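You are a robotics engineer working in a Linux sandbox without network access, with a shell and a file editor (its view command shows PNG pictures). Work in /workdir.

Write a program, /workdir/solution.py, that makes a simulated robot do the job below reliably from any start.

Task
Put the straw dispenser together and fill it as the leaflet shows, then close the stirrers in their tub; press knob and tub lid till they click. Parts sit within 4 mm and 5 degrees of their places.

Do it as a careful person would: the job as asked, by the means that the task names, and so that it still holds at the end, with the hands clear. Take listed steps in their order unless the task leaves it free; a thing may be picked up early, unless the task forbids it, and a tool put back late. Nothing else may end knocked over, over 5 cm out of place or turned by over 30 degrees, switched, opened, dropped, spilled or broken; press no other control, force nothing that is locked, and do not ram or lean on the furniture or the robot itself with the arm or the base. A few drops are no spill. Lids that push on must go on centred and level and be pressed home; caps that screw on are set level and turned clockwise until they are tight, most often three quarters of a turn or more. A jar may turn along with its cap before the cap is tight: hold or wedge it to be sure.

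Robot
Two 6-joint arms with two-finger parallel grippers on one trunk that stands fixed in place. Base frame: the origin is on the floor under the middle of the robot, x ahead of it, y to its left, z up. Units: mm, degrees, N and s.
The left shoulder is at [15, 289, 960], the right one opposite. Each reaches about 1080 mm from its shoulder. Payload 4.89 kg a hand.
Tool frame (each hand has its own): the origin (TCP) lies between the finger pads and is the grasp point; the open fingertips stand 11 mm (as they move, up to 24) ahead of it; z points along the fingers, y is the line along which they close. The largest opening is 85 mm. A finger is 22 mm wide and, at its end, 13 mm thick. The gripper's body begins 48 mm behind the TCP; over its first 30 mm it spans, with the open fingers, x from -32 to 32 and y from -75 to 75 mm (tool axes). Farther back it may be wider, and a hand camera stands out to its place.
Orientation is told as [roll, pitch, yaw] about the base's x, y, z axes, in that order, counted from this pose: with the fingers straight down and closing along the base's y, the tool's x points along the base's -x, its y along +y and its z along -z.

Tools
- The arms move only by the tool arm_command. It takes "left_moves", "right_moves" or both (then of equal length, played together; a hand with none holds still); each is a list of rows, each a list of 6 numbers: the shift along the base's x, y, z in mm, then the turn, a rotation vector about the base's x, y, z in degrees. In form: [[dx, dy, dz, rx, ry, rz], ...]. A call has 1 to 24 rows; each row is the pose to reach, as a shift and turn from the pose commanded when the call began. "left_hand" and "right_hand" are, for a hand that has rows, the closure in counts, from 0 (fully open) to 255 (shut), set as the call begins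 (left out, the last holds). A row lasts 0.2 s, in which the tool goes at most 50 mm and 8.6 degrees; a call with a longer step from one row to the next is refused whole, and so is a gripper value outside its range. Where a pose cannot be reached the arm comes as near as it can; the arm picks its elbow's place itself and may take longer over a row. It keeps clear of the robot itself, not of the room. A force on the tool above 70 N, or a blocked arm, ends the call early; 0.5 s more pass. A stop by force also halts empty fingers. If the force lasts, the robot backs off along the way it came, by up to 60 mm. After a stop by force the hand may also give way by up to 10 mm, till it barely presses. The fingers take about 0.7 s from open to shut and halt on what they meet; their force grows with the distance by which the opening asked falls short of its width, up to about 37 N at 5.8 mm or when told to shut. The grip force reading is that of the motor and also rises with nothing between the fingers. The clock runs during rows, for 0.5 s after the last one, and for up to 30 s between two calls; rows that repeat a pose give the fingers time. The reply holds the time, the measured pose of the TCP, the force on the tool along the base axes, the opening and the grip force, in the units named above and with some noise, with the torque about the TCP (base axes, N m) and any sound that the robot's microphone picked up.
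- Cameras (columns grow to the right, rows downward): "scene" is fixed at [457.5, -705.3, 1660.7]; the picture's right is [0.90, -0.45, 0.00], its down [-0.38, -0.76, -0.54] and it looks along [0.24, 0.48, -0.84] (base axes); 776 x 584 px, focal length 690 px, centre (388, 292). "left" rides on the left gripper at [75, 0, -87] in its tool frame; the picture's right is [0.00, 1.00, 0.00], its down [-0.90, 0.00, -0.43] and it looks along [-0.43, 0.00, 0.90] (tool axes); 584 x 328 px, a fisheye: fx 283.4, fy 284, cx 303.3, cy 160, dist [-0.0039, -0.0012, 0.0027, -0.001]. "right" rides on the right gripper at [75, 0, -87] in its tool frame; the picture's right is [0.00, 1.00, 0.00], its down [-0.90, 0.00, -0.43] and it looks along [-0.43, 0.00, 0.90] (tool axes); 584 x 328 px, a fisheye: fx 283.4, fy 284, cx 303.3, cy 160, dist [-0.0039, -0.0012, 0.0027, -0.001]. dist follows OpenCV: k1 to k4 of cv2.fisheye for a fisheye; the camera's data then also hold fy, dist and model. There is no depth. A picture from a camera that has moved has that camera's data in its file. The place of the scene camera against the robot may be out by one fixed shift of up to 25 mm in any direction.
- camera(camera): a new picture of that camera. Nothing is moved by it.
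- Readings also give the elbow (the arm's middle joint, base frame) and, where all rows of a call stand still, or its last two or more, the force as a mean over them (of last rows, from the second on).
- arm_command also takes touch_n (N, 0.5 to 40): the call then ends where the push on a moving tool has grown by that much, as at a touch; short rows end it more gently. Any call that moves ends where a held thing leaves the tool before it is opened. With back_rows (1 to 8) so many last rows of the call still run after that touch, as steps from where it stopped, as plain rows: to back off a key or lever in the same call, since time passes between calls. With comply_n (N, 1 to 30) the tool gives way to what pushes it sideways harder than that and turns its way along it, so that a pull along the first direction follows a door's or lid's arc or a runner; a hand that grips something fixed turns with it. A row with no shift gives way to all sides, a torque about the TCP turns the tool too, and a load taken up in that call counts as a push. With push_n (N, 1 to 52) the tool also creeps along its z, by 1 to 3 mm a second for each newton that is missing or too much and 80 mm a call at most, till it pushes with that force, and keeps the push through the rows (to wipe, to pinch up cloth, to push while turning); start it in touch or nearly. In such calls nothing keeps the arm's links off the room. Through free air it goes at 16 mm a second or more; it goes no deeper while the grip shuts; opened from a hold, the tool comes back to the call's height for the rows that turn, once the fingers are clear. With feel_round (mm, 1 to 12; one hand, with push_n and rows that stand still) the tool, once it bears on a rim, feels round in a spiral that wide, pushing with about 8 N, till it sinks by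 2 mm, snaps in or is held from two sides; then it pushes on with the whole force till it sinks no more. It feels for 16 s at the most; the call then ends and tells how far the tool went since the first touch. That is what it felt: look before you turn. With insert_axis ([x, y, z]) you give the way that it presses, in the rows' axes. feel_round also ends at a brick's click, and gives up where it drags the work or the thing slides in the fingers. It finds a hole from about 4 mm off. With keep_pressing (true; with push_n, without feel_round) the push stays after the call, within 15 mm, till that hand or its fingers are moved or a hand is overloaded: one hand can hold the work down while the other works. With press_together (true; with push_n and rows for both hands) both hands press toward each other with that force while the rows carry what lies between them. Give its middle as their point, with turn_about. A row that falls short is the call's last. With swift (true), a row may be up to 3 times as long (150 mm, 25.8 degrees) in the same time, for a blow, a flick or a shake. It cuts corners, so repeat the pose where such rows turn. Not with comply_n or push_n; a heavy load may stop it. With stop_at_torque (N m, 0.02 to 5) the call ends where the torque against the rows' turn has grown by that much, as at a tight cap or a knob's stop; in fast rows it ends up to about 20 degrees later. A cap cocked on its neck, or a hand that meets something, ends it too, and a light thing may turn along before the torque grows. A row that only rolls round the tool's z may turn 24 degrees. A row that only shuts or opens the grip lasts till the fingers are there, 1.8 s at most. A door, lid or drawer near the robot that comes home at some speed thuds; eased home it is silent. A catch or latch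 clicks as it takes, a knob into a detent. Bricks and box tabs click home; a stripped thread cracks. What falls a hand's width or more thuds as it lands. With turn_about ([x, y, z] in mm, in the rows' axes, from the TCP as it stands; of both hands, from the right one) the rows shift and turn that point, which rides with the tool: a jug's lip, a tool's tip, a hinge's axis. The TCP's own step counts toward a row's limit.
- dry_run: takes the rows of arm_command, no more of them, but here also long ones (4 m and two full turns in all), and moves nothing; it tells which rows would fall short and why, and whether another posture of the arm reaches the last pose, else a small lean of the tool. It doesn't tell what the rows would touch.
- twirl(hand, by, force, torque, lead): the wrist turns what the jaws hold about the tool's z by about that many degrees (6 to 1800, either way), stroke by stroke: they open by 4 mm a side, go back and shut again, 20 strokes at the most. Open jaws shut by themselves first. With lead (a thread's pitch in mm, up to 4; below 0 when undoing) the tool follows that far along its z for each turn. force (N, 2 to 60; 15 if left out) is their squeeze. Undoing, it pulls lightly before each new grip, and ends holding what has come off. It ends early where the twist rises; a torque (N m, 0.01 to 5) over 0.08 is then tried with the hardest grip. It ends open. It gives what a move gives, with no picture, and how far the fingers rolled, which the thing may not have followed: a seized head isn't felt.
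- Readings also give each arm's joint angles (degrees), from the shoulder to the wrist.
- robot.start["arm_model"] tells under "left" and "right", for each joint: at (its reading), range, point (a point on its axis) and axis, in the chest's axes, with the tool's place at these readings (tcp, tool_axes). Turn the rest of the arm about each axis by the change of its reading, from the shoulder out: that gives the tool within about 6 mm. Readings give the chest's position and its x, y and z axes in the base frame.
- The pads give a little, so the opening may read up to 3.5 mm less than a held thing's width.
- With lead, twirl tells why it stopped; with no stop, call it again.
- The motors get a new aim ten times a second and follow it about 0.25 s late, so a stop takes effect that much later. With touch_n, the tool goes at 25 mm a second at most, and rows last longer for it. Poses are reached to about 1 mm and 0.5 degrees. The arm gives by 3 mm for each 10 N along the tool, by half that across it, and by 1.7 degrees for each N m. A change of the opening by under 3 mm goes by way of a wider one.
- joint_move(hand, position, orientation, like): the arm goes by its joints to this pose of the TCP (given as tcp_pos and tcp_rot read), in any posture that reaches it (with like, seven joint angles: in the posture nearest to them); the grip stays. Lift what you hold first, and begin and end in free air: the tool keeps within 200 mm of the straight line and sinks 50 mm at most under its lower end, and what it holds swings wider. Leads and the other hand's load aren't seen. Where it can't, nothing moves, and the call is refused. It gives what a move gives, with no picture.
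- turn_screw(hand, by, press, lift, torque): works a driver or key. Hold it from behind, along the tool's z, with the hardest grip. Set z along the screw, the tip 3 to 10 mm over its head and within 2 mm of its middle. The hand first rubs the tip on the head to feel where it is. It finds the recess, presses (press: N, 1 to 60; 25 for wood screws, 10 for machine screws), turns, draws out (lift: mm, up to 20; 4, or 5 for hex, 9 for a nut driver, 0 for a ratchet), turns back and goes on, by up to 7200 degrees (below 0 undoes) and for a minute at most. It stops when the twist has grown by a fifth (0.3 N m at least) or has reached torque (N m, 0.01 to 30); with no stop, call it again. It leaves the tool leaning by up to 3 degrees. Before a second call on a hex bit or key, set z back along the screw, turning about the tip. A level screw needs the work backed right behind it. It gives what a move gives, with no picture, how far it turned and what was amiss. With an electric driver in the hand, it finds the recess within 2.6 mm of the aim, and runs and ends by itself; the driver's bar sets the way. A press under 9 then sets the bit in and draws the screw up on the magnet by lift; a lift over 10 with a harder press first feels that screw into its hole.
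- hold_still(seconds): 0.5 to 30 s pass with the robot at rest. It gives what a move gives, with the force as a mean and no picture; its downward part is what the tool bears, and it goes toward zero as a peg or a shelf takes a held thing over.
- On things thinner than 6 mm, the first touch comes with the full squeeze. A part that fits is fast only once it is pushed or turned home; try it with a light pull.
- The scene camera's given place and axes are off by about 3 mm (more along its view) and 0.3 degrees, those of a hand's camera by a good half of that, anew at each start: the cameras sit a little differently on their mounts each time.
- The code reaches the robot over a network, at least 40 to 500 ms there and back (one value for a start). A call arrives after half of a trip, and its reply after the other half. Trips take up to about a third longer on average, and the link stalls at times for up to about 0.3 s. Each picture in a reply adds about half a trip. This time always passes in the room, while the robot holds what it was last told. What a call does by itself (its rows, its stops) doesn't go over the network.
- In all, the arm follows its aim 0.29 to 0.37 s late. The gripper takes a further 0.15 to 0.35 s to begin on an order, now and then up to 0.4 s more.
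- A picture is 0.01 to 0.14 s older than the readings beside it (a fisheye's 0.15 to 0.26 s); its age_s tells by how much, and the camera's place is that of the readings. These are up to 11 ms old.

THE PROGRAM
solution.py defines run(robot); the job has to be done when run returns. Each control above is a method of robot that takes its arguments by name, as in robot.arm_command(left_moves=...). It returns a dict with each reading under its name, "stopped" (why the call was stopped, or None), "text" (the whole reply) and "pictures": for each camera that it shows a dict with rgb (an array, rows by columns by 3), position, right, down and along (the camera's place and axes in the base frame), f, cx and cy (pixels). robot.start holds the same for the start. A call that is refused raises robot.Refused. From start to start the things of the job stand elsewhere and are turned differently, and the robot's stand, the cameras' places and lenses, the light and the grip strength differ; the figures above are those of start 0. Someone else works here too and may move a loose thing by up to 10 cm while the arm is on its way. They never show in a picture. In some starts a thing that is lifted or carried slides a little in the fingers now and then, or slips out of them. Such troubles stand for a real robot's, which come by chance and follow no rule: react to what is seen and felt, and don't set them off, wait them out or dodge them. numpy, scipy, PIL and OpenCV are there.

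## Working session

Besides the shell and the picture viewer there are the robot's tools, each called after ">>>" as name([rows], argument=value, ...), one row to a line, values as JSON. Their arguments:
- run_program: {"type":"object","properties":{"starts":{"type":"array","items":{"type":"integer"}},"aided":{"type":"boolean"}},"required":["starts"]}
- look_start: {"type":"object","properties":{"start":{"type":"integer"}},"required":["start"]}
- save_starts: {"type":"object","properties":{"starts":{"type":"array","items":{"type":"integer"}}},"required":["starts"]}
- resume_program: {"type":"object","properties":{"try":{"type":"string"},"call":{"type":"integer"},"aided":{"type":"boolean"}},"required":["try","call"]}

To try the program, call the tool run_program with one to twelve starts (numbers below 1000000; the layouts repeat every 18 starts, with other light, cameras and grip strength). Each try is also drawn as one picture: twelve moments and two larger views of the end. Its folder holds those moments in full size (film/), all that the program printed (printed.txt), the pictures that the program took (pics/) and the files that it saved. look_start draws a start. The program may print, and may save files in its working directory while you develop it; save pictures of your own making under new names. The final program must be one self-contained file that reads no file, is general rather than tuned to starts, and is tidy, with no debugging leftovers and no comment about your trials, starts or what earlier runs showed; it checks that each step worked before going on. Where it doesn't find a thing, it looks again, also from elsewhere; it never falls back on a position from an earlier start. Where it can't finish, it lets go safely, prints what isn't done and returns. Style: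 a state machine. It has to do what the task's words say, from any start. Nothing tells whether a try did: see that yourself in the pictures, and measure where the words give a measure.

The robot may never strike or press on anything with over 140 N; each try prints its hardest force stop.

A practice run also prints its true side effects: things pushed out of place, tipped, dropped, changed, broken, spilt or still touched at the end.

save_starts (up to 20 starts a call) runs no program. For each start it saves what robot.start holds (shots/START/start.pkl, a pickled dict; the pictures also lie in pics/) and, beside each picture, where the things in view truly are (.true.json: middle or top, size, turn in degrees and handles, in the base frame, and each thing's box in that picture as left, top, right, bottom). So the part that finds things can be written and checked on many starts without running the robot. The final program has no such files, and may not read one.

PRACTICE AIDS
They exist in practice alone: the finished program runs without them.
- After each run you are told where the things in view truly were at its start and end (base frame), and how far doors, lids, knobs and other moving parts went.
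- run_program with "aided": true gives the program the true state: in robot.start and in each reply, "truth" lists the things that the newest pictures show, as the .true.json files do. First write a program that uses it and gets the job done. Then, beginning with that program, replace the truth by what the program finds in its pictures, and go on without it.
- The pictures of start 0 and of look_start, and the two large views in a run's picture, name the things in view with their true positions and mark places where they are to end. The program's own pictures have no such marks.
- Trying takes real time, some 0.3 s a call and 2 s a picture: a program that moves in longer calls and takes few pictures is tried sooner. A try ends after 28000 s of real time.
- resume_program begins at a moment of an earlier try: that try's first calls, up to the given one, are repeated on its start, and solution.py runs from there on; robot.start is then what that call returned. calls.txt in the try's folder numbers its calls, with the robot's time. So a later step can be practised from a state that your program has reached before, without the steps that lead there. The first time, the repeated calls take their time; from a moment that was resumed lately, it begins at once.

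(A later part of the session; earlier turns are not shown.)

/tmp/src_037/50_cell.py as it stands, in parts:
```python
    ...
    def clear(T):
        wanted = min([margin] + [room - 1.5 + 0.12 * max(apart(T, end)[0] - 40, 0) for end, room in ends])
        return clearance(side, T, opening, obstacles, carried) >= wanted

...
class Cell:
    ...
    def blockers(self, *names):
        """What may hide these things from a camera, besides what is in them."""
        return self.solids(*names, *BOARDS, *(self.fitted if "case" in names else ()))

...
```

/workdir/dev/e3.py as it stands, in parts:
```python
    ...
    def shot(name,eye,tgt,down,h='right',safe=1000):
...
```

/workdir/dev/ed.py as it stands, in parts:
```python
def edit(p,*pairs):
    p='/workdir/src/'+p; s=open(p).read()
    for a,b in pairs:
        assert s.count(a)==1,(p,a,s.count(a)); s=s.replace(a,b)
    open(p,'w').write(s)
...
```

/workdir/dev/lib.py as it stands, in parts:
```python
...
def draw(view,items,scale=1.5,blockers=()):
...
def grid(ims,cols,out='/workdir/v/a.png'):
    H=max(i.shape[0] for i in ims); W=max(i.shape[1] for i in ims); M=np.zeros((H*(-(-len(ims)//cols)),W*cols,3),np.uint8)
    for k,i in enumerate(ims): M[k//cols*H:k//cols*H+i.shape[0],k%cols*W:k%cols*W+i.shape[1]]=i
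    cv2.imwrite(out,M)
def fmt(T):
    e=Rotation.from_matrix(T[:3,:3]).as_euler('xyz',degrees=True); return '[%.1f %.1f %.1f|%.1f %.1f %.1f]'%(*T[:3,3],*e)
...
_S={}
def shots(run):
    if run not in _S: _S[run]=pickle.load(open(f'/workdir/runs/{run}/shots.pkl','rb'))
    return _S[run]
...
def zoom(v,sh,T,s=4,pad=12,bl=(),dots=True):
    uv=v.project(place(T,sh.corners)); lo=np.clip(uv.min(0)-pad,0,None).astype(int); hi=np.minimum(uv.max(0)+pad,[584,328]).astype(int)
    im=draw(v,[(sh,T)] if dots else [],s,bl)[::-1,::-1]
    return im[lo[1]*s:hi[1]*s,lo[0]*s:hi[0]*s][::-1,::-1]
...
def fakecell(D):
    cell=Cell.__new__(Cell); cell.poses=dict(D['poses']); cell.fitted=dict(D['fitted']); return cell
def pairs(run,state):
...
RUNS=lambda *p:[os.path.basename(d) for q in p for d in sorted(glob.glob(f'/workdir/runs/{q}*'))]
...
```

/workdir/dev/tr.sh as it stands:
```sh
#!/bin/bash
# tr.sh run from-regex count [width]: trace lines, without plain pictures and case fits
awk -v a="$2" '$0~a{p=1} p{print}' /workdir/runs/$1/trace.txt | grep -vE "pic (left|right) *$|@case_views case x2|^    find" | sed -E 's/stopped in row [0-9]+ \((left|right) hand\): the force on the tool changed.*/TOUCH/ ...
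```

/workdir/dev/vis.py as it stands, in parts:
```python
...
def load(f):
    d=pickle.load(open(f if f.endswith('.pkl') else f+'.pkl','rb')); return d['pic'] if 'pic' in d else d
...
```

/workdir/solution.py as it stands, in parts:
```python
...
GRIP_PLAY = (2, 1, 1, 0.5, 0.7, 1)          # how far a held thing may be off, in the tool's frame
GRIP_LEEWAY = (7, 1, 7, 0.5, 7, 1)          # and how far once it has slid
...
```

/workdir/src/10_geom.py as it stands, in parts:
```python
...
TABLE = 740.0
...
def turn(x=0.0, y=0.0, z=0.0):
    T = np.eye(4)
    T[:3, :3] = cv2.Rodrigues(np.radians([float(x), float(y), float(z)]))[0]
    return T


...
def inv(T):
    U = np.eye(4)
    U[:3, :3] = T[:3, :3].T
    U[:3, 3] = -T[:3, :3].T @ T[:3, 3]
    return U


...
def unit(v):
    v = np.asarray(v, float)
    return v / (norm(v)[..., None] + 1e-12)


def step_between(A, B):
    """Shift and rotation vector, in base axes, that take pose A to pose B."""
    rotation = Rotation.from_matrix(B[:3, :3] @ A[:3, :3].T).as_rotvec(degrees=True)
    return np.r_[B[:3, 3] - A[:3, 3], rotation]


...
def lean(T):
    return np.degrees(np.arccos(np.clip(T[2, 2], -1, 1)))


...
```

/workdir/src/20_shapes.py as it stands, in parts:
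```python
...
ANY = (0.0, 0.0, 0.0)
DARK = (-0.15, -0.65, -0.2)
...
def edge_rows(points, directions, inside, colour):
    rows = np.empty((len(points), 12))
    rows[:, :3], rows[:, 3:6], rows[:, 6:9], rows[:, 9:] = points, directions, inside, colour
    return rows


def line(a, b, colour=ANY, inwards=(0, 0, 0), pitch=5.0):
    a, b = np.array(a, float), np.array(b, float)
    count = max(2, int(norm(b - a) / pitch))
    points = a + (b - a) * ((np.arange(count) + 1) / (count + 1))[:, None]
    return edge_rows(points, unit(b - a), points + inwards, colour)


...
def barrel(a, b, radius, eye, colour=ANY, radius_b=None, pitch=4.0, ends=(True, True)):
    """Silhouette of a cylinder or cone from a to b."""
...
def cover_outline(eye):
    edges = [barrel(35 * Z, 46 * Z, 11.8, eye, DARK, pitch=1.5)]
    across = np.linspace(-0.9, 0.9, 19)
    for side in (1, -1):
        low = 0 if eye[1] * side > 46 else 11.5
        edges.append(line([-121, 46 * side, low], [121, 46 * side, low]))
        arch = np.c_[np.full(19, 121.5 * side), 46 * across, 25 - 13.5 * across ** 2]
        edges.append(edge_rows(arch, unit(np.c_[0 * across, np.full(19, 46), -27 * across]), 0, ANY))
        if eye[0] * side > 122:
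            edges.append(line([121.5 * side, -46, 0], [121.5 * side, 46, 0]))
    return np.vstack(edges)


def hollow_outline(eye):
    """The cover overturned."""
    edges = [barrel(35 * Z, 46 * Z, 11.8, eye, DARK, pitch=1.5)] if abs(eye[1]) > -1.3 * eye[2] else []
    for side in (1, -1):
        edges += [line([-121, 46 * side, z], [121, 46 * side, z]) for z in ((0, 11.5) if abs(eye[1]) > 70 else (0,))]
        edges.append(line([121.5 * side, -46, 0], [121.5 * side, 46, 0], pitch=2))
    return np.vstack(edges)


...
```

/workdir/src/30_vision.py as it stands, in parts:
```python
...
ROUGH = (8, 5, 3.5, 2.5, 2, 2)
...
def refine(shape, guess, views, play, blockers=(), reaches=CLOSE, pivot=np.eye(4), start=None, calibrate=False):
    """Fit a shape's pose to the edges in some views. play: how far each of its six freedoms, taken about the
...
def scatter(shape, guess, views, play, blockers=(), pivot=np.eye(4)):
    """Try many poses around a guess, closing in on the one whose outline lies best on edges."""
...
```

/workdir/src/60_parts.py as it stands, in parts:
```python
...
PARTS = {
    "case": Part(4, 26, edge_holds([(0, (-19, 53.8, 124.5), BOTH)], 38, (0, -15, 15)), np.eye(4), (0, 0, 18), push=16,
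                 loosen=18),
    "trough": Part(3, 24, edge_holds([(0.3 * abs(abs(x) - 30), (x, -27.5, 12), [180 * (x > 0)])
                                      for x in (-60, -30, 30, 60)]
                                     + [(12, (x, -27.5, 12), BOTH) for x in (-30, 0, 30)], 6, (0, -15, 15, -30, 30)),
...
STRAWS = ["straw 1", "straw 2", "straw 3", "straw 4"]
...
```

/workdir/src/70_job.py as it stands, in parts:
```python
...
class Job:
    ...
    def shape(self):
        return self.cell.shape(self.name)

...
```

View /workdir/v/a.png

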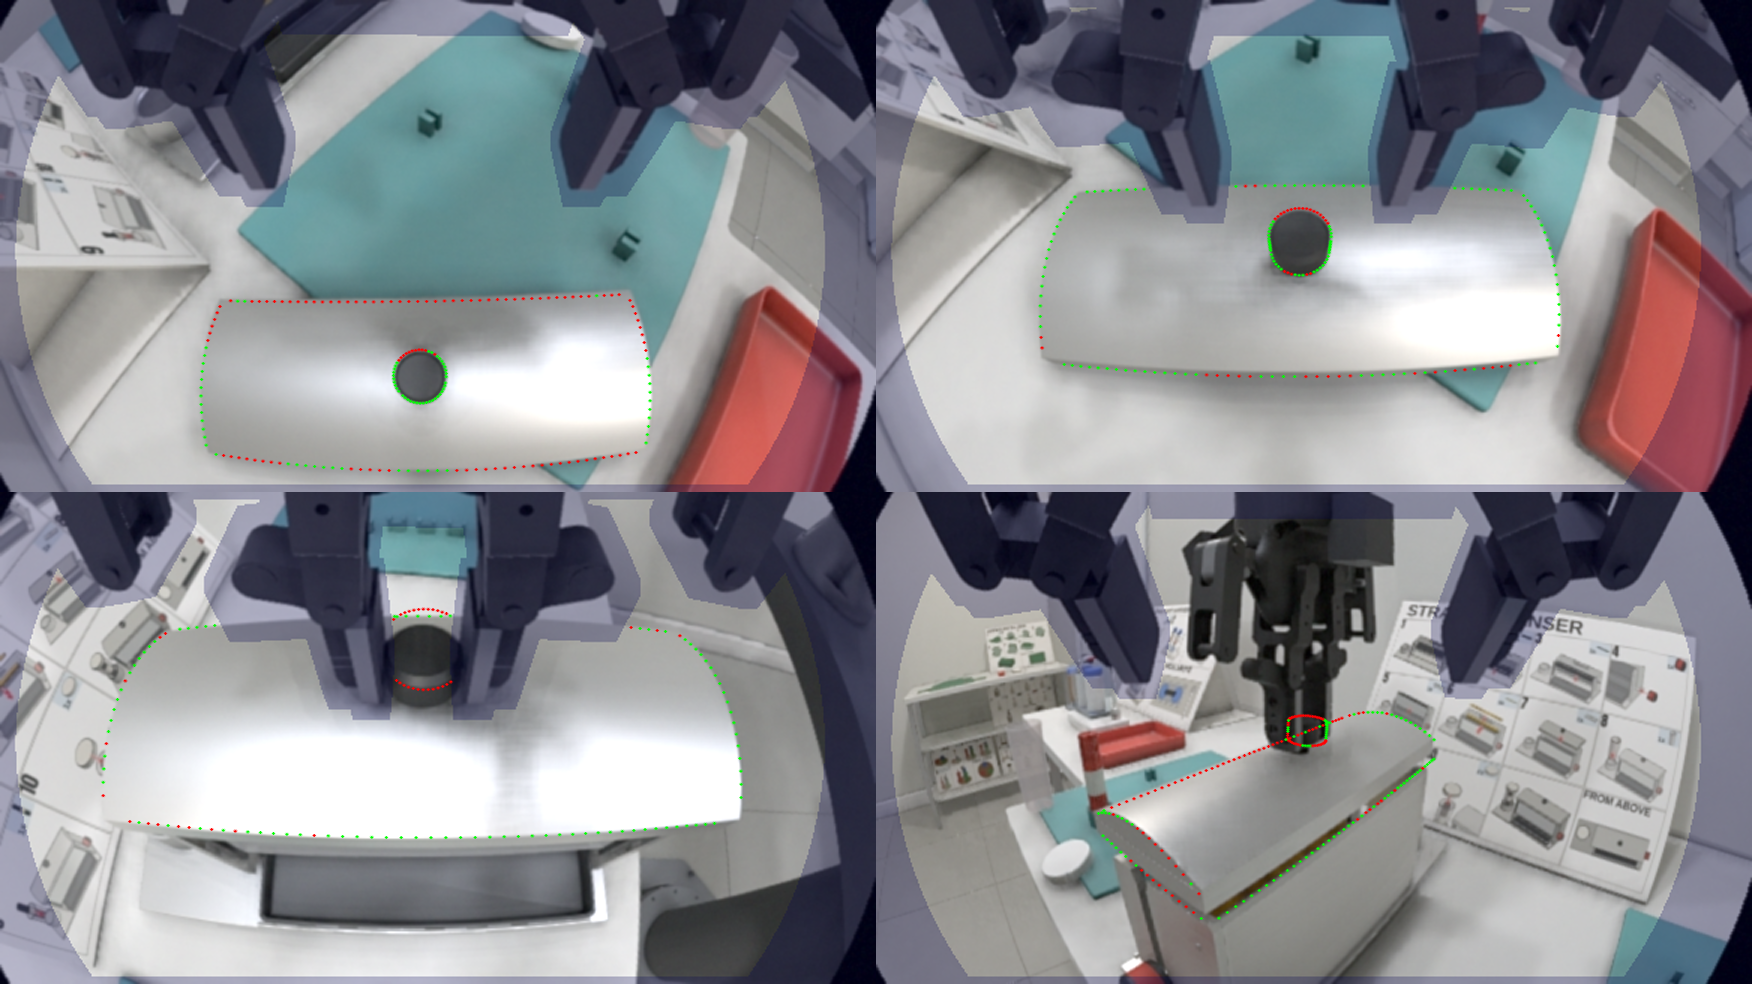

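```bash
cd /workdir; cat > dev/q.py <<'E'
exec(open('/workdir/dev/lib.py').read())
run='038_start112'
ims=[]
for a,cell,V,D,E in pairs(run,'align'):
    if D['name']!='cover' or a not in (419,465): continue
    sh=cell.shape('cover'); grasp=D['grasp']; guess=D['tool']@inv(grasp)
    bl=cell.blockers()
    near=refine(sh,guess,V,GRIP_PLAY,bl,pivot=grasp)
    widely=functools.partial(refine,sh,guess,V,GRIP_LEEWAY,bl,pivot=grasp)
    f1=widely(start=scatter(sh,guess,V,GRIP_LEEWAY,bl,grasp)); f2=widely(ROUGH)
    f3=widely(start=guess@grasp@turn(y=5)@inv(grasp)); f4=widely(start=guess@grasp@turn(y=-5)@inv(grasp))
    for n,f in (('near',near),('scat',f1),('rough',f2),('+5',f3),('-5',f4)):
        print(a,n,fmt(inv(guess@grasp)@f.pose@grasp),round(f.share,2))
    if a==419:
        for f in (near,f3): ims+=[draw(v,[(sh,f.pose)],1.5) for v in V]
grid(ims,2)
E
python3 dev/q.py; grep -h -A6 '== align cover' runs/03[78]_*/trace.txt | grep slid | cut -c1-50
```

```text
419 near [-0.6 -0.7 0.3|-0.1 0.5 -0.0] 0.63
419 scat [-7.3 -0.7 0.6|-0.1 4.9 -0.1] 0.72
419 rough [-0.9 -0.8 0.1|-0.1 0.9 -0.0] 0.66
419 +5 [-0.3 -0.2 1.0|0.0 3.2 -0.4] 0.64
419 -5 [-0.3 -0.8 -0.3|-0.2 -3.9 -0.1] 0.5
465 near [0.1 -0.8 -0.2|-0.1 -0.0 0.2] 0.65
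465 scat [-6.4 -1.0 -0.4|-0.3 4.2 0.0] 0.73
465 rough [-0.2 -0.8 -0.5|-0.1 0.5 0.2] 0.69
465 +5 [0.2 0.1 0.7|0.1 3.6 -0.1] 0.44
465 -5 [1.3 0.3 0.7|-0.1 -5.7 0.1] 0.5
    slid [0.5 -0.4 -1.5|-0.0 0.7 -0.0] watched Tru
    slid [0.8 0.1 -3.5|0.6 0.8 0.1] watched True o
    slid [0.6 -0.2 -0.4|0.2 -1.0 0.3] watched True
    slid [0.2 0.1 -0.3|-0.2 -0.2 -0.1] watched Tru
    slid [-0.2 0.8 0.7|-0.1 0.5 0.0] watched True 
    slid [0.7 -0.4 -1.0|0.0 -1.9 0.1] watched True
    slid [0.8 -0.0 -0.3|0.2 -1.6 -0.2] watched Tru
    slid [0.1 0.2 -0.4|-0.3 -1.5 0.2] watched True
    slid [-2.0 -1.1 -1.4|-0.2 0.6 -0.9] watched Tr
```

View /workdir/v/a.png

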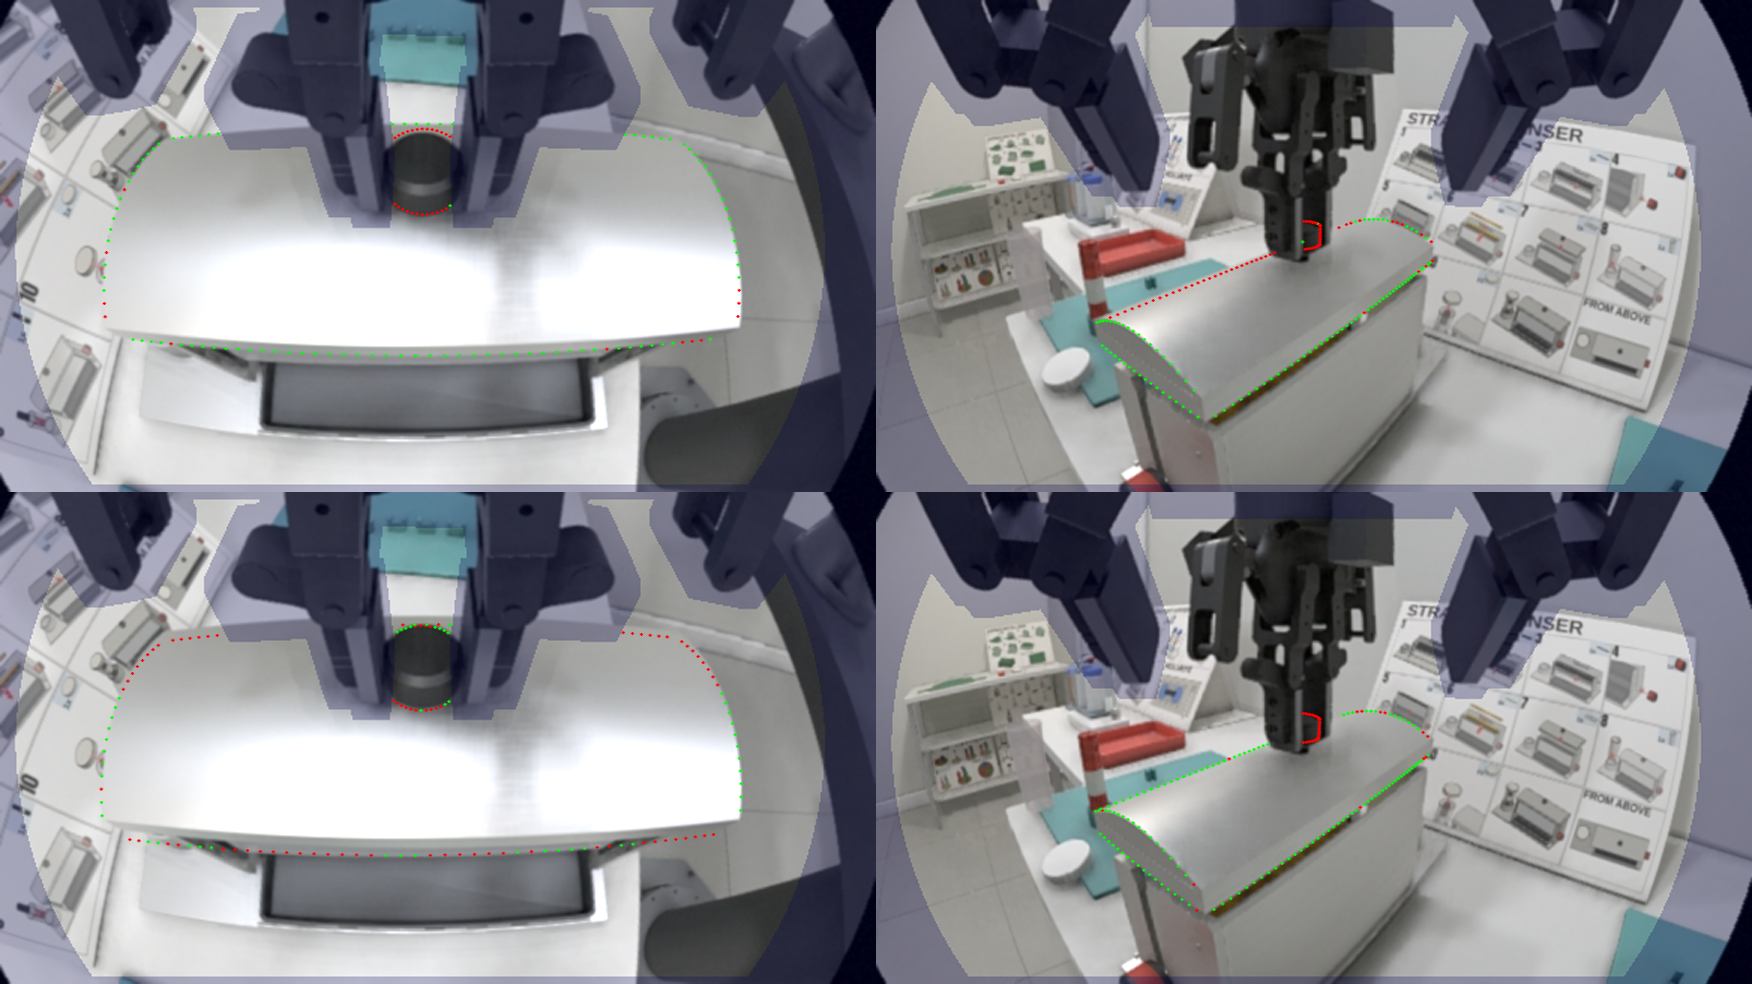

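```bash
cd /workdir; cat > dev/q.py <<'E'
exec(open('/workdir/dev/lib.py').read())
def new_outline(eye):
    edges = [barrel(35 * Z, 46 * Z, 11.8, eye, DARK, pitch=1.5)]
    across = np.linspace(-1, 1, 21)
    arch = np.c_[0 * across, 46 * across, 25 - 13.5 * across ** 2]
    slope = unit(np.gradient(arch, axis=0))
    seen = arch[np.cross(slope, eye - arch)[:, 0] > 0]
    edges += [line(point - 121 * X, point + 121 * X) for point in (*seen[:1], *seen[-1:])]
    for side in (1, -1):
        if eye[1] * side > 54:
            edges.append(line([-121, 46 * side, 0], [121, 46 * side, 0]))
        edges.append(edge_rows(arch[1:-1] + 121.5 * side * X, slope[1:-1], 0, ANY))
        if eye[0] * side > 122:
            edges.append(line([121.5 * side, -46, 0], [121.5 * side, 46, 0]))
    return np.vstack(edges)
for run in RUNS('037','038'):
  S=shots(run); first=min(n for n,d in S.items() if d['name']=='cover' and d['state']=='align')
  for k in [k for k in S if not first<=k<=first+3]: del S[k]
  for a,cell,V,D,E in pairs(run,'align'):
    o=''
    for outline in (cover_outline,new_outline):
        sh=cell.shape('cover'); sh.outline=outline; grasp=D['grasp']; guess=D['tool']@inv(grasp)
        bl=cell.blockers()
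        near=refine(sh,guess,V,GRIP_PLAY,bl,pivot=grasp)
        widely=functools.partial(refine,sh,guess,V,GRIP_LEEWAY,bl,pivot=grasp)
        f1=widely(start=scatter(sh,guess,V,GRIP_LEEWAY,bl,grasp)); f2=widely(ROUGH)
        for f in (near,f1,f2):
            d=step_between(np.eye(4),inv(guess@grasp)@f.pose@grasp); o+=' (%.1f %.1f %.1f) %.2f'%(d[0],d[2],d[4],f.share)
        o+=' ||'
    print(run[-3:],o)
  _S.clear()
E
OMP_NUM_THREADS=1 python3 dev/q.py
```

```text
100  (-0.7 -0.5 0.9) 0.72 (0.2 1.1 -0.7) 0.57 (-0.7 -0.4 1.0) 0.77 || (-1.3 -0.3 1.5) 0.73 (4.1 -4.9 1.8) 0.57 (-1.6 -0.2 1.7) 0.82 ||
101  (0.3 -0.1 0.2) 0.56 (-7.2 -1.1 5.2) 0.67 (-0.0 -0.2 0.9) 0.57 || (0.4 -0.2 -0.0) 0.52 (-2.1 4.8 -3.3) 0.45 (-1.9 -1.6 2.2) 0.66 ||
102  (0.1 -0.3 0.3) 0.77 (3.7 -1.9 0.1) 0.58 (0.3 -0.3 0.2) 0.82 || (-1.1 -0.3 1.4) 0.77 (-1.3 -0.3 1.7) 0.78 (-1.2 -0.4 1.6) 0.82 ||
103  (0.2 -0.3 0.6) 0.66 (-3.0 1.8 -0.3) 0.68 (0.3 -0.2 0.5) 0.74 || (-0.9 0.2 1.3) 0.62 (-1.1 0.2 1.6) 0.63 (-1.1 0.2 1.7) 0.73 ||
104  (1.6 1.0 -1.0) 0.68 (2.2 0.5 -0.6) 0.70 (1.7 1.2 -1.5) 0.80 || (0.1 1.1 -0.2) 0.66 (0.2 1.2 -0.2) 0.67 (0.3 1.2 -0.5) 0.81 ||
105  (-0.2 -0.6 -0.0) 0.75 (3.2 -2.6 0.4) 0.58 (-0.1 -0.6 -0.1) 0.82 || (-1.3 -0.5 0.8) 0.73 (-1.9 -0.6 1.5) 0.76 (-1.7 -0.6 1.3) 0.81 ||
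106  (0.6 -1.8 0.6) 0.72 (0.5 -1.9 0.8) 0.71 (0.6 -1.9 0.6) 0.78 || (-0.3 -1.6 1.3) 0.67 (-0.8 -1.9 2.1) 0.75 (-0.6 -1.9 1.9) 0.79 ||
107  (-0.9 -0.3 0.3) 0.74 (-0.9 -0.2 0.3) 0.74 (-0.9 -0.2 0.3) 0.77 || (-1.1 -0.5 0.7) 0.77 (3.8 -3.2 -0.2) 0.45 (-1.4 -0.5 1.1) 0.81 ||
108  (-0.8 0.0 -0.1) 0.63 (-0.9 -0.0 -0.1) 0.64 (-0.5 -0.6 0.1) 0.61 || (-0.3 -0.6 -0.3) 0.56 (-0.4 -1.9 0.4) 0.44 (-0.1 -1.8 0.3) 0.57 ||
109  (0.1 -0.3 0.0) 0.75 (0.9 -0.8 0.5) 0.71 (0.5 -0.6 0.3) 0.80 || (-1.3 -0.3 1.2) 0.70 (0.9 -1.0 1.3) 0.66 (-1.6 -0.3 1.5) 0.83 ||
110  (0.8 -3.6 0.5) 0.76 (2.2 -4.6 0.9) 0.72 (0.9 -3.8 0.6) 0.80 || (-0.7 -3.2 1.3) 0.67 (-0.7 -3.7 1.9) 0.77 (-0.8 -3.6 1.7) 0.78 ||
111  (-0.0 -1.0 0.7) 0.80 (0.1 -1.0 0.7) 0.79 (0.1 -1.0 0.7) 0.81 || (-0.2 -1.1 0.9) 0.73 (-0.1 -1.1 0.8) 0.70 (-0.3 -1.3 1.0) 0.77 ||
112  (-0.6 0.3 0.5) 0.63 (-7.3 0.6 4.9) 0.72 (-0.9 0.1 0.9) 0.66 || (-1.3 -0.3 1.3) 0.67 (-1.9 -0.7 2.0) 0.70 (-1.7 -0.6 1.8) 0.76 ||
113  (-0.9 0.4 0.4) 0.62 (-2.1 -0.3 2.0) 0.59 (-2.3 -0.4 2.4) 0.70 || (-1.3 -0.4 0.9) 0.58 (-2.3 -0.8 2.1) 0.73 (-2.4 -0.8 2.2) 0.78 ||
114  (-1.7 -0.8 0.5) 0.72 (-2.2 -1.1 0.9) 0.78 (-2.0 -1.0 0.8) 0.83 || (-2.6 -0.8 1.3) 0.69 (-3.3 -1.1 2.2) 0.84 (-3.1 -1.0 2.0) 0.88 ||
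115  (-0.9 0.5 0.6) 0.58 (-1.1 0.7 1.0) 0.62 (-1.5 0.6 1.5) 0.72 || (-1.2 0.4 0.9) 0.50 (-2.1 0.5 1.8) 0.61 (-2.1 0.4 1.8) 0.70 ||
116  (1.3 0.7 -1.5) 0.82 (3.2 -0.5 -1.0) 0.64 (1.5 0.7 -1.7) 0.87 || (0.8 0.7 -1.1) 0.66 (3.0 -0.6 -0.8) 0.59 (1.1 0.8 -1.4) 0.71 ||
117  (-0.4 -1.3 0.2) 0.64 (-0.8 -2.1 0.1) 0.75 (-0.7 -2.0 0.0) 0.79 || (-1.4 -1.2 1.0) 0.69 (-1.7 -1.8 1.1) 0.79 (-1.7 -1.9 1.1) 0.83 ||
119  (-0.0 -0.7 0.2) 0.77 (2.0 -1.6 0.4) 0.53 (0.1 -0.7 0.2) 0.82 || (-0.9 -0.5 0.7) 0.66 (1.6 -2.9 2.0) 0.59 (-1.3 -0.8 1.2) 0.80 ||
121  (0.2 -1.2 -0.2) 0.63 (3.1 -2.4 -0.1) 0.43 (0.4 -1.3 -0.4) 0.77 || (-1.0 -0.8 0.6) 0.60 (-1.4 -0.8 1.0) 0.62 (-1.4 -0.8 1.0) 0.72 ||
124  (-0.6 -0.3 0.9) 0.75 (2.9 -2.2 1.1) 0.45 (-0.6 -0.3 0.9) 0.79 || (-1.5 -0.1 1.6) 0.70 (4.7 -4.5 -7.2) 0.47 (-1.8 -0.3 2.1) 0.82 ||
126  (-0.5 -0.3 -0.2) 0.68 (-0.5 -0.3 -0.2) 0.66 (-0.8 -0.7 0.1) 0.66 || (-0.3 -0.7 -0.3) 0.63 (-1.2 -1.8 0.5) 0.71 (-1.0 -1.5 0.4) 0.77 ||
133  (-0.9 -0.4 1.5) 0.68 (0.4 0.3 1.1) 0.57 (-1.1 -0.4 1.7) 0.72 || (-0.6 0.1 1.5) 0.47 (0.7 0.6 1.2) 0.45 (-1.6 -0.4 2.0) 0.68 ||
137  (0.0 -0.7 -0.0) 0.69 (1.9 -1.6 -0.1) 0.63 (0.2 -0.7 -0.1) 0.80 || (-0.4 -0.6 0.3) 0.57 (-1.8 -0.9 1.5) 0.65 (-1.1 -0.6 0.8) 0.71 ||
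```

```bash
cd /workdir; cat > dev/q.py <<'E'
exec(open('/workdir/dev/lib.py').read())
def make(H,ZE,ZC,ZL=0):
  def new_outline(eye):
    edges = [barrel(35 * Z, 46 * Z, 11.8, eye, DARK, pitch=1.5)]
    across = np.linspace(-1, 1, 21)
    arch = np.c_[0 * across, H * across, ZC - (ZC-ZE) * across ** 2]
    slope = unit(np.gradient(arch, axis=0))
    seen = arch[np.cross(slope, eye - arch)[:, 0] > 0]
    edges += [line(point - 121 * X, point + 121 * X) for point in (*seen[:1], *seen[-1:])]
    for side in (1, -1):
        if eye[1] * side > 54:
            edges.append(line([-121, H * side, ZL], [121, H * side, ZL]))
        edges.append(edge_rows(arch[1:-1] + 121.5 * side * X, slope[1:-1], 0, ANY))
        if eye[0] * side > 122:
            edges.append(line([121.5 * side, -H, ZL], [121.5 * side, H, ZL]))
    return np.vstack(edges)
  return new_outline
data=[]
for run in RUNS('037','038')[::2]:
  S=shots(run); first=min(n for n,d in S.items() if d['name']=='cover' and d['state']=='align')
  for k in [k for k in S if not first<=k<=first+3]: del S[k]
  for a,cell,V,D,E in pairs(run,'align'): data.append((cell,V,D['grasp'],D['tool']))
  _S.clear()
def score(p):
    out=[]
    for cell,V,grasp,tool in data:
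        sh=cell.shape('cover'); sh.outline=make(*p); guess=tool@inv(grasp)
        f=refine(sh,guess,V,GRIP_LEEWAY,cell.blockers(),(5,3.5,2.5,2,1.5,1.2),pivot=grasp)
        d=step_between(np.eye(4),inv(guess@grasp)@f.pose@grasp); out.append((d[0],d[2],d[4],f.share))
    print(p,np.mean(out,0),np.std(out,0),flush=True); return np.mean(out,0)[3]
for p in [(46,11.5,25),(46,12.5,25),(46,13.5,25),(45,12.5,25),(45,13.5,25),(45.5,12.5,25),(45.5,12.5,26),(45.5,12.5,24),(46.5,12.5,25),(45.5,12.5,25,0.7),(45.5,12.5,25,-0.7)]: score(p)
cell,V,grasp,tool=data[6]
sh=cell.shape('cover'); sh.outline=make(45.5,12.5,25); guess=tool@inv(grasp)
f=refine(sh,guess,V,GRIP_LEEWAY,cell.blockers(),ROUGH,pivot=grasp)
grid([zoom(V[1],sh,f.pose,5,dots=False),zoom(V[1],sh,f.pose,5)],1)
E
OMP_NUM_THREADS=1 python3 dev/q.py
```

```text
(46, 11.5, 25) [-0.89 -0.54  1.01  0.6 ] [0.91 1.12 1.   0.08]
(46, 12.5, 25) [-1.04 -0.27  1.37  0.72] [0.86 1.16 0.94 0.09]
(46, 13.5, 25) [-0.92  0.23  1.35  0.74] [0.75 1.17 0.87 0.07]
(45, 12.5, 25) [ 0.02 -0.39  0.91  0.7 ] [1.03 1.26 1.07 0.08]
(45, 13.5, 25) [ 0.21 -0.12  0.87  0.75] [1.   1.27 0.96 0.08]
(45.5, 12.5, 25) [-0.45 -0.38  1.06  0.73] [0.93 1.17 1.02 0.07]
(45.5, 12.5, 26) [-0.65 -0.05  1.21  0.7 ] [0.85 1.16 1.01 0.06]
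(45.5, 12.5, 24) [-0.28 -0.72  0.96  0.73] [0.94 1.14 0.99 0.07]
(46.5, 12.5, 25) [-1.57 -0.07  1.65  0.73] [0.89 1.29 0.9  0.1 ]
(45.5, 12.5, 25, 0.7) [-0.33 -0.17  0.86  0.67] [0.94 1.12 1.02 0.07]
(45.5, 12.5, 25, -0.7) [-0.54 -0.56  1.13  0.73] [0.89 1.19 0.94 0.08]
```

View /workdir/v/a.png

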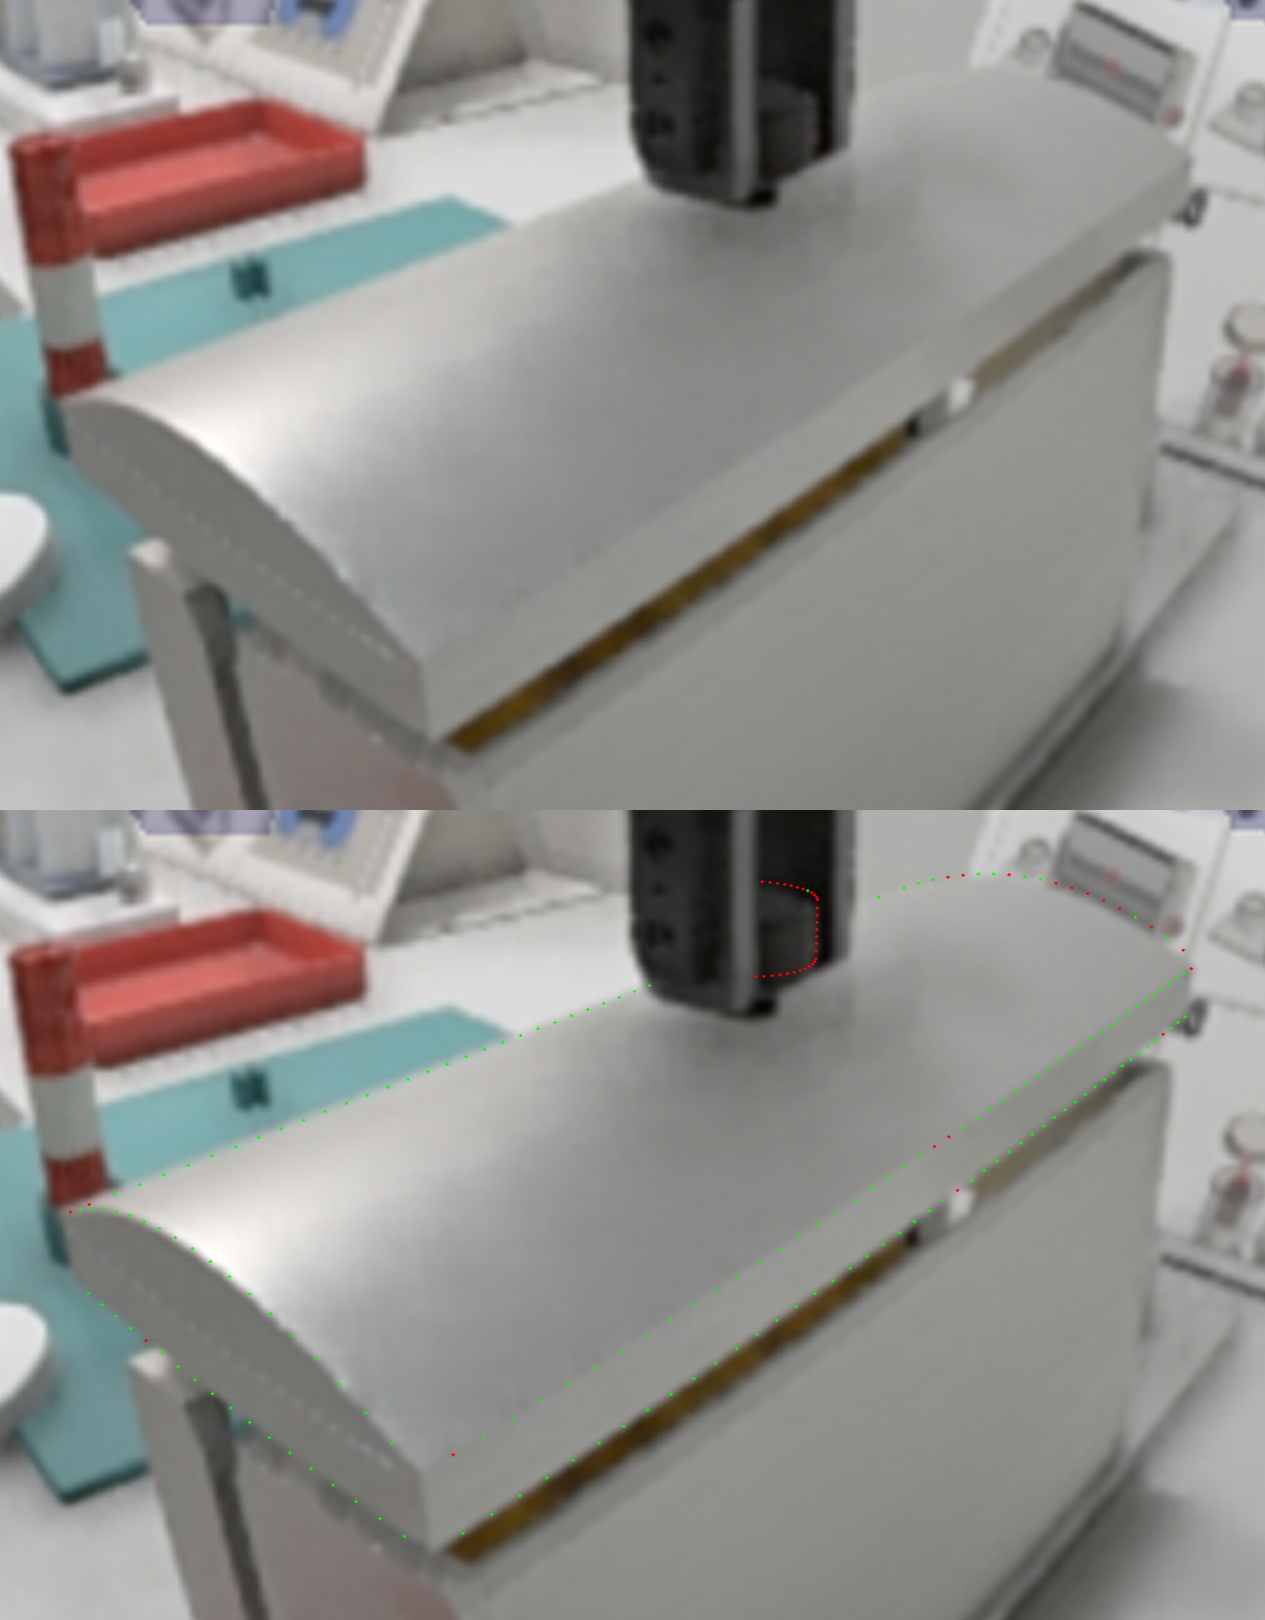

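```bash
cd /workdir; python3 - <<'E'
import json,glob
f=sorted(glob.glob('shots/0/pics/*true.json'))[0]
for t in json.load(open(f)) if isinstance(json.load(open(f)),list) else json.load(open(f)).get('things',[]):
    if 'cover' in t['name'] or 'knob' in t['name']: print(t)
E
python3 - <<'E'
s=open('/workdir/dev/q.py').read()
s=s[:s.index('data=[]')]+'''data=[];lying=[];seated=[]
for run in RUNS('037','038')[::2]:
  S=shots(run); first=min(n for n,d in S.items() if d['name']=='cover' and d['state']=='align')
  ns=[n for n,d in S.items() if d['name']=='cover' and d['state'] in('locate','pick') and n<first][-3:]
  L=[shot(run,n) for n in ns]; lying.append((fakecell(L[-1][1]),[l[0] for l in L]))
  for a,cell,V,D,E in pairs(run,'check'):
    if D['name']=='cover': seated.append((cell,V))
  for k in [k for k in S if not first<=k<=first+3]: del S[k]
  for a,cell,V,D,E in pairs(run,'align'): data.append((cell,V,D['grasp'],D['tool']))
  _S.clear()
R=(5,3.5,2.5,2,1.5,1.2)
def score(p):
    out=[];o2=[];o3=[]; ol=make(*p) if p else cover_outline
    for cell,V,grasp,tool in data:
        sh=cell.shape('cover'); sh.outline=ol; guess=tool@inv(grasp)
        f=refine(sh,guess,V,GRIP_LEEWAY,cell.blockers(),R,pivot=grasp)
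        d=step_between(np.eye(4),inv(guess@grasp)@f.pose@grasp); out.append((d[0],d[2],d[4],f.share))
    for cell,V in lying:
        sh=cell.shape('cover'); sh.outline=ol; T=cell.poses['cover']
        f=refine(sh,T,V,sh.play,cell.blockers('cover'),R); o2.append((f.pose[2,3]-TABLE,lean(f.pose),f.share))
    for cell,V in seated:
        sh=cell.shape('cover'); sh.outline=ol; T=cell.poses['case']@PARTS['cover'].seat
        f=refine(sh,T,V,(4,4,4,5,5,5),cell.blockers('cover',*STRAWS),R); o3.append((*step_between(np.eye(4),inv(T)@f.pose)[1:4],f.share))
    print(p,np.mean(out,0),np.std(out,0),'lying',np.median(o2,0),'seated',np.mean(o3,0),np.std(o3,0),flush=True)
for p in [None,(45,13.5,25),(45.5,13.5,25),(45.5,13.5,24.3),(45,13.5,24.3),(45,14.2,25),(45.5,14.2,25),(45.5,13,24.5,-0.3)]: score(p)
'''
open('/workdir/dev/q.py','w').write(s)
E
OMP_NUM_THREADS=1 python3 dev/q.py
```

```text
{'name': 'dispenser cover', 'centre': [928.0, 129.0, 771.0], 'size': [243.0, 92.0, 46.0], 'yaw': -172.0, 'tilt': 4, 'foot_top_z': [740.0, 801.0], 'box': [288, 207, 352, 301]}
{'name': 'roller knob', 'centre': [635.0, -494.0, 765.0], 'size': [30.0, 30.0, 24.0], 'yaw': 4.0, 'tilt': 90, 'foot_top_z': [747.0, 783.0], 'box': [19, 120, 35, 137]}
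None [-0.12 -0.58  0.33  0.67] [1.02 1.22 0.92 0.05] lying [6.56 2.84 0.82] seated [ 0.58 -0.22  1.29  0.68] [0.86 0.79 0.46 0.08]
(45, 13.5, 25) [ 0.21 -0.12  0.87  0.75] [1.   1.27 0.96 0.08] lying [7.19 2.67 0.67] seated [-0.09 -0.6   0.57  0.73] [0.84 0.72 0.38 0.09]
(45.5, 13.5, 25) [-0.35 -0.02  1.08  0.76] [0.86 1.19 0.88 0.05] lying [6.9  2.81 0.89] seated [ 0.16 -0.62  0.33  0.75] [0.97 0.72 0.37 0.1 ]
(45.5, 13.5, 24.3) [-0.26 -0.17  1.03  0.75] [0.86 1.17 0.9  0.06] lying [7.11 2.79 0.88] seated [ 0.08 -0.44  0.34  0.74] [1.01 0.79 0.39 0.09]
(45, 13.5, 24.3) [ 0.36 -0.31  0.77  0.74] [1.01 1.23 0.98 0.08] lying [7.66 2.64 0.71] seated [-0.17 -0.39  0.59  0.71] [0.86 0.73 0.38 0.09]
(45, 14.2, 25) [0.36 0.14 0.78 0.76] [0.94 1.26 0.86 0.07] lying [6.98 2.73 0.72] seated [-0.17 -0.89  0.5   0.74] [0.87 0.65 0.35 0.09]
(45.5, 14.2, 25) [-0.21  0.41  1.    0.75] [0.78 1.16 0.82 0.06] lying [6.4  2.92 0.91] seated [ 0.1  -1.02  0.31  0.77] [0.99 0.67 0.33 0.09]
(45.5, 13, 24.5, -0.3) [-0.37 -0.47  1.06  0.75] [0.91 1.18 0.91 0.07] lying [7.34 2.74 0.86] seated [ 0.14 -0.14  0.34  0.71] [0.96 0.78 0.37 0.1 ]
```

```bash
cd /workdir; cp -r src /tmp/src_038; cat dev/ed.py; python3 - <<'E'
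exec(open('/workdir/dev/ed.py').read())
edit('20_shapes.py',('''    across = np.linspace(-0.9, 0.9, 19)
    for side in (1, -1):
        low = 0 if eye[1] * side > 46 else 11.5
        edges.append(line([-121, 46 * side, low], [121, 46 * side, low]))
        arch = np.c_[np.full(19, 121.5 * side), 46 * across, 25 - 13.5 * across ** 2]
        edges.append(edge_rows(arch, unit(np.c_[0 * across, np.full(19, 46), -27 * across]), 0, ANY))
        if eye[0] * side > 122:
            edges.append(line([121.5 * side, -46, 0], [121.5 * side, 46, 0]))
''','''    across = np.linspace(-1, 1, 21)
    arch = np.c_[0 * across, 45.5 * across, 25 - 11.5 * across ** 2]
    slope = unit(np.gradient(arch, axis=0))
    seen = arch[np.cross(slope, eye - arch)[:, 0] > 0]
    edges += [line(point - 121 * X, point + 121 * X) for point in (*seen[:1], *seen[-1:])]
    for side in (1, -1):
        edges.append(edge_rows(arch[1:-1] + 121.5 * side * X, slope[1:-1], 0, ANY))
        if eye[1] * side > 54:
            edges.append(line([-121, 45.5 * side, 0], [121, 45.5 * side, 0]))
        if eye[0] * side > 122:
            edges.append(line([121.5 * side, -45.5, 0], [121.5 * side, 45.5, 0]))
'''),('for z in ((0, 11.5) if','for z in ((0, 13) if'))
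E
dev/tr.sh 038_start116 '== choose knob' 45 170; grep -n -i "knob" runs/038_start116/trace.txt | tail -32 | cut -c1-170; grep -i heard runs/038_start116/trace.txt | cut -c1-200
```

```text
def edit(p,*pairs):
    p='/workdir/src/'+p; s=open(p).read()
    for a,b in pairs:
        assert s.count(a)==1,(p,a,s.count(a)); s=s.replace(a,b)
    open(p,'w').write(s)
def between(p,a,b,new):
    p='/workdir/src/'+p; s=open(p).read(); i=s.index(a); j=s.index(b,i) if b else len(s); open(p,'w').write(s[:i]+new+s[j:])
== choose knob n127 t329
 plan right 104 [7.1 -7.3 18.0|22.4 11.1 4.6] 0 
== locate knob n127 t329
 locate knob x2 d[-0.8 0 0.8|0 0.4 -0.5] share 0.94
 plan right 101 [7.1 -7.3 18.0|22.4 11.1 4.6] 0 
== pick knob n131 t337
 132 t343 r16 [-88.5 -369.9 83.4|22.5 11.2 -71.6] F[-0.1 0.4 -0.3] M[ 0 2 -1] o44.4 g0.0
 pick knob x1 d[-0.3 0.5 0.0|0 -0.1 0.0] share 0.90
 pick knob x3 d[-0.1 0.4 -0.3|0.0 0.1 0.3] share 0.83
 134 t345 r3 [-87.0 -369.7 83.5|22.5 11.2 -71.6] F[ 1.2 -0.2 -0.6] M[-2 1 -1] o44.4 g0.1
 135 t346 r3 [-86.4 -370.6 83.5|22.2 11.6 -71.1] F[ 0.9 -0.1 -0.7] M[3 1 4] o44.4 g0.1
 136 t348 r3 [-87.2 -371.2 83.5|22.6 11.9 -71.0] F[-0.3 -0.9 0.8] M[0 2 0] o44.4 g0.0
 137 t351 r12T [-73.7 -356.6 42.1|22.7 11.5 -71.5] F[-0.2 0. -0.4] M[-5 -5 -2] o44.4 g0.1
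 138 t357 r3 [-74.2 -357.0 42.0|22.5 11.6 -71.8] F[-1.6 -1.7 -0.1] M[ 4 9 -19] o33.2 g22.7
!! TROUBLE the fingers closed to 33.2 mm
== recover knob n138 t357
 139 t359 r3 [-74.2 -357.0 42.0|22.5 11.6 -71.3] F[0.2 0.1 0.6] M[ 0 -2 1] o43.4 g0.0
 140 t362 r8 [-88.5 -370.9 82.4|22.5 11.6 -71.3] F[-0.4 0.3 -0.7] M[ 1 0 -1] o43.4 g0.1
== survey knob n140 t362
== arrange knob n168 t407
 plan right 102 [7.1 -7.3 18.0|22.4 11.1 4.6] 0 
== locate knob n168 t407
 locate knob x2 d[-0.4 0.3 0.5|0.0 0 -0.2] share 0.93
 plan right 100 [7.1 -7.3 18.0|22.4 11.1 4.6] 0 
== pick knob n172 t442
 173 t449 r16 [-86.1 -367.8 84.0|22.4 11.3 -71.8] F[ 0.1 -0.2 -0. ] M[ 0 0 -1] o44.2 g0.1
 pick knob x1 d[-0.5 0.1 0|0.0 -0.1 -0.2] share 0.93
 pick knob x3 d[-0.1 0.3 -0.7|0.0 0 -0.2] share 0.87
 175 t451 r3 [-86.1 -367.9 83.1|22.4 11.3 -72.2] F[0.4 0.8 0.6] M[-6 -1 0] o44.2 g0.0
 176 t452 r3 [-86.1 -369.0 83.0|22.4 11.3 -72.2] F[ 0.2 -0.1 0.3] M[0 2 1] o44.2 g0.1
 177 t456 r12T [-72.7 -356.9 42.7|22.4 11.3 -72.2] F[-0.8 0.1 0.6] M[0 0 0] o44.2 g0.1
 178 t462 r3 [-73.2 -357.1 42.6|22.2 11.4 -72.5] F[-2.7 -1.6 0.3] M[ -4 8 -13] o32.9 g22.6
!! TROUBLE the fingers closed to 32.9 mm
== recover knob n178 t462
 179 t464 r3 [-72.5 -356.7 42.4|22.2 11.4 -72.0] F[ 0.2 1. -0.3] M[-6 3 2] o44.1 g0.1
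 180 t466 r8 [-86.2 -369.1 82.3|22.2 11.3 -72.0] F[-0.1 0.5 0.2] M[0 1 0] o44.1 g0.1
== survey knob n180 t466
== arrange knob n208 t511
 plan right 102 [7.1 -7.3 18.0|22.4 11.1 4.6] 0 
== locate knob n208 t511
 locate knob x2 d[-0.5 0.5 0.6|0 0 0.1] share 0.90
 plan right 99 [7.1 -7.3 18.0|22.4 11.1 4.6] 0 
== pick knob n212 t546
 213 t552 r16 [-85.3 -369.0 84.4|22.3 11.4 -72.2] F[-0.7 -0.5 0. ] M[1 1 0] o43.9 g0.0
 pick knob x1 d[-0.3 0.1 0.0|0.0 -0.1 -0.7] share 0.93
317:    refine_either_way@locate knob x2 d[-0.5 0.2 0.6|0.0 -0.0 -0.3] share 0.92 merit 91
318:    find knob [553.2 -320.1 765.5|-0.0 0.1 -91.7]0.92
320:== pick knob n251 t648 cpu645
323:    refine@pick knob x1 d[-0.6 0.2 0.0|0.0 -0.0 -0.3] share 0.93 merit 53
324:    refine@pick knob x3 d[-0.2 0.4 -0.7|0.0 0.3 0.1] share 0.85 merit 122
331:== recover knob n258 t669 cpu646
334:== survey knob n260 t674 cpu646
352:    find knob [554.7 -321.0 765.0|-0.1 0.5 -92.6]0.88 [694.3 -304.8 753.5|0.2 -2.7 170.4]0.40
358:== arrange knob n288 t720 cpu752
359:== choose knob n288 t720 cpu754
361:== locate knob n288 t720 cpu754
364:    refine_either_way@locate knob x2 d[-0.1 0.5 0.0|0.0 -0.4 -0.2] share 0.91 merit 89
365:    find knob [555.2 -320.9 765.0|-0.0 -0.1 -92.9]0.91 [603.4 -281.9 754.0|-0.0 -0.3 -172.6]0.22
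367:== pick knob n292 t754 cpu755
370:    refine@pick knob x1 d[-0.5 0.1 -0.0|0.0 -0.1 -0.2] share 0.91 merit 51
371:    refine@pick knob x3 d[-0.2 0.3 -0.8|0.0 0.2 0.1] share 0.86 merit 124
376:== recover knob n297 t772 cpu756
379:== survey knob n299 t776 cpu756
397:    find knob [555.8 -322.2 764.7|-0.0 -0.6 -93.7]0.84 [694.2 -313.2 754.2|-0.1 0.8 -10.6]0.40
403:== arrange knob n327 t821 cpu853
404:== choose knob n327 t821 cpu854
406:== locate knob n327 t821 cpu854
409:    refine_either_way@locate knob x2 d[-0.7 0.1 0.4|0.0 0.4 0.3] share 0.93 merit 93
410:    find knob [555.9 -321.4 765.2|-0.0 0.4 -93.1]0.93
412:== pick knob n331 t856 cpu856
415:    refine@pick knob x1 d[-0.2 0.1 0.0|0.0 -0.0 -0.3] share 0.94 merit 54
416:    refine@pick knob x3 d[-0.1 0.1 -0.1|-0.0 0.1 -0.1] share 0.90 merit 134
421:== carry knob n337 t876 cpu857
423:== align knob n338 t882 cpu857
432:== insert knob n343 t893 cpu860
434:== release knob n344 t896 cpu861
437:== tick_off knob n346 t900 cpu861
  344 t896 r8T [131.5 -1.8 46.9|0.0 -0.7 -0.0] F[ 1.3  0.6 -0.5] M[ 1 -5 17] o29.4 g22.9 heard: snap stopped in row 8 (right hand): the force on the tool changed by as much as was asked; the 
  560 t1405 l9T [-172.9 11.4 114.3|0.1 -0.4 -0.1] F[-1.3  1.6 14.5] M[ 7 -1  1] o58.0 g23.4 heard: snap
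```

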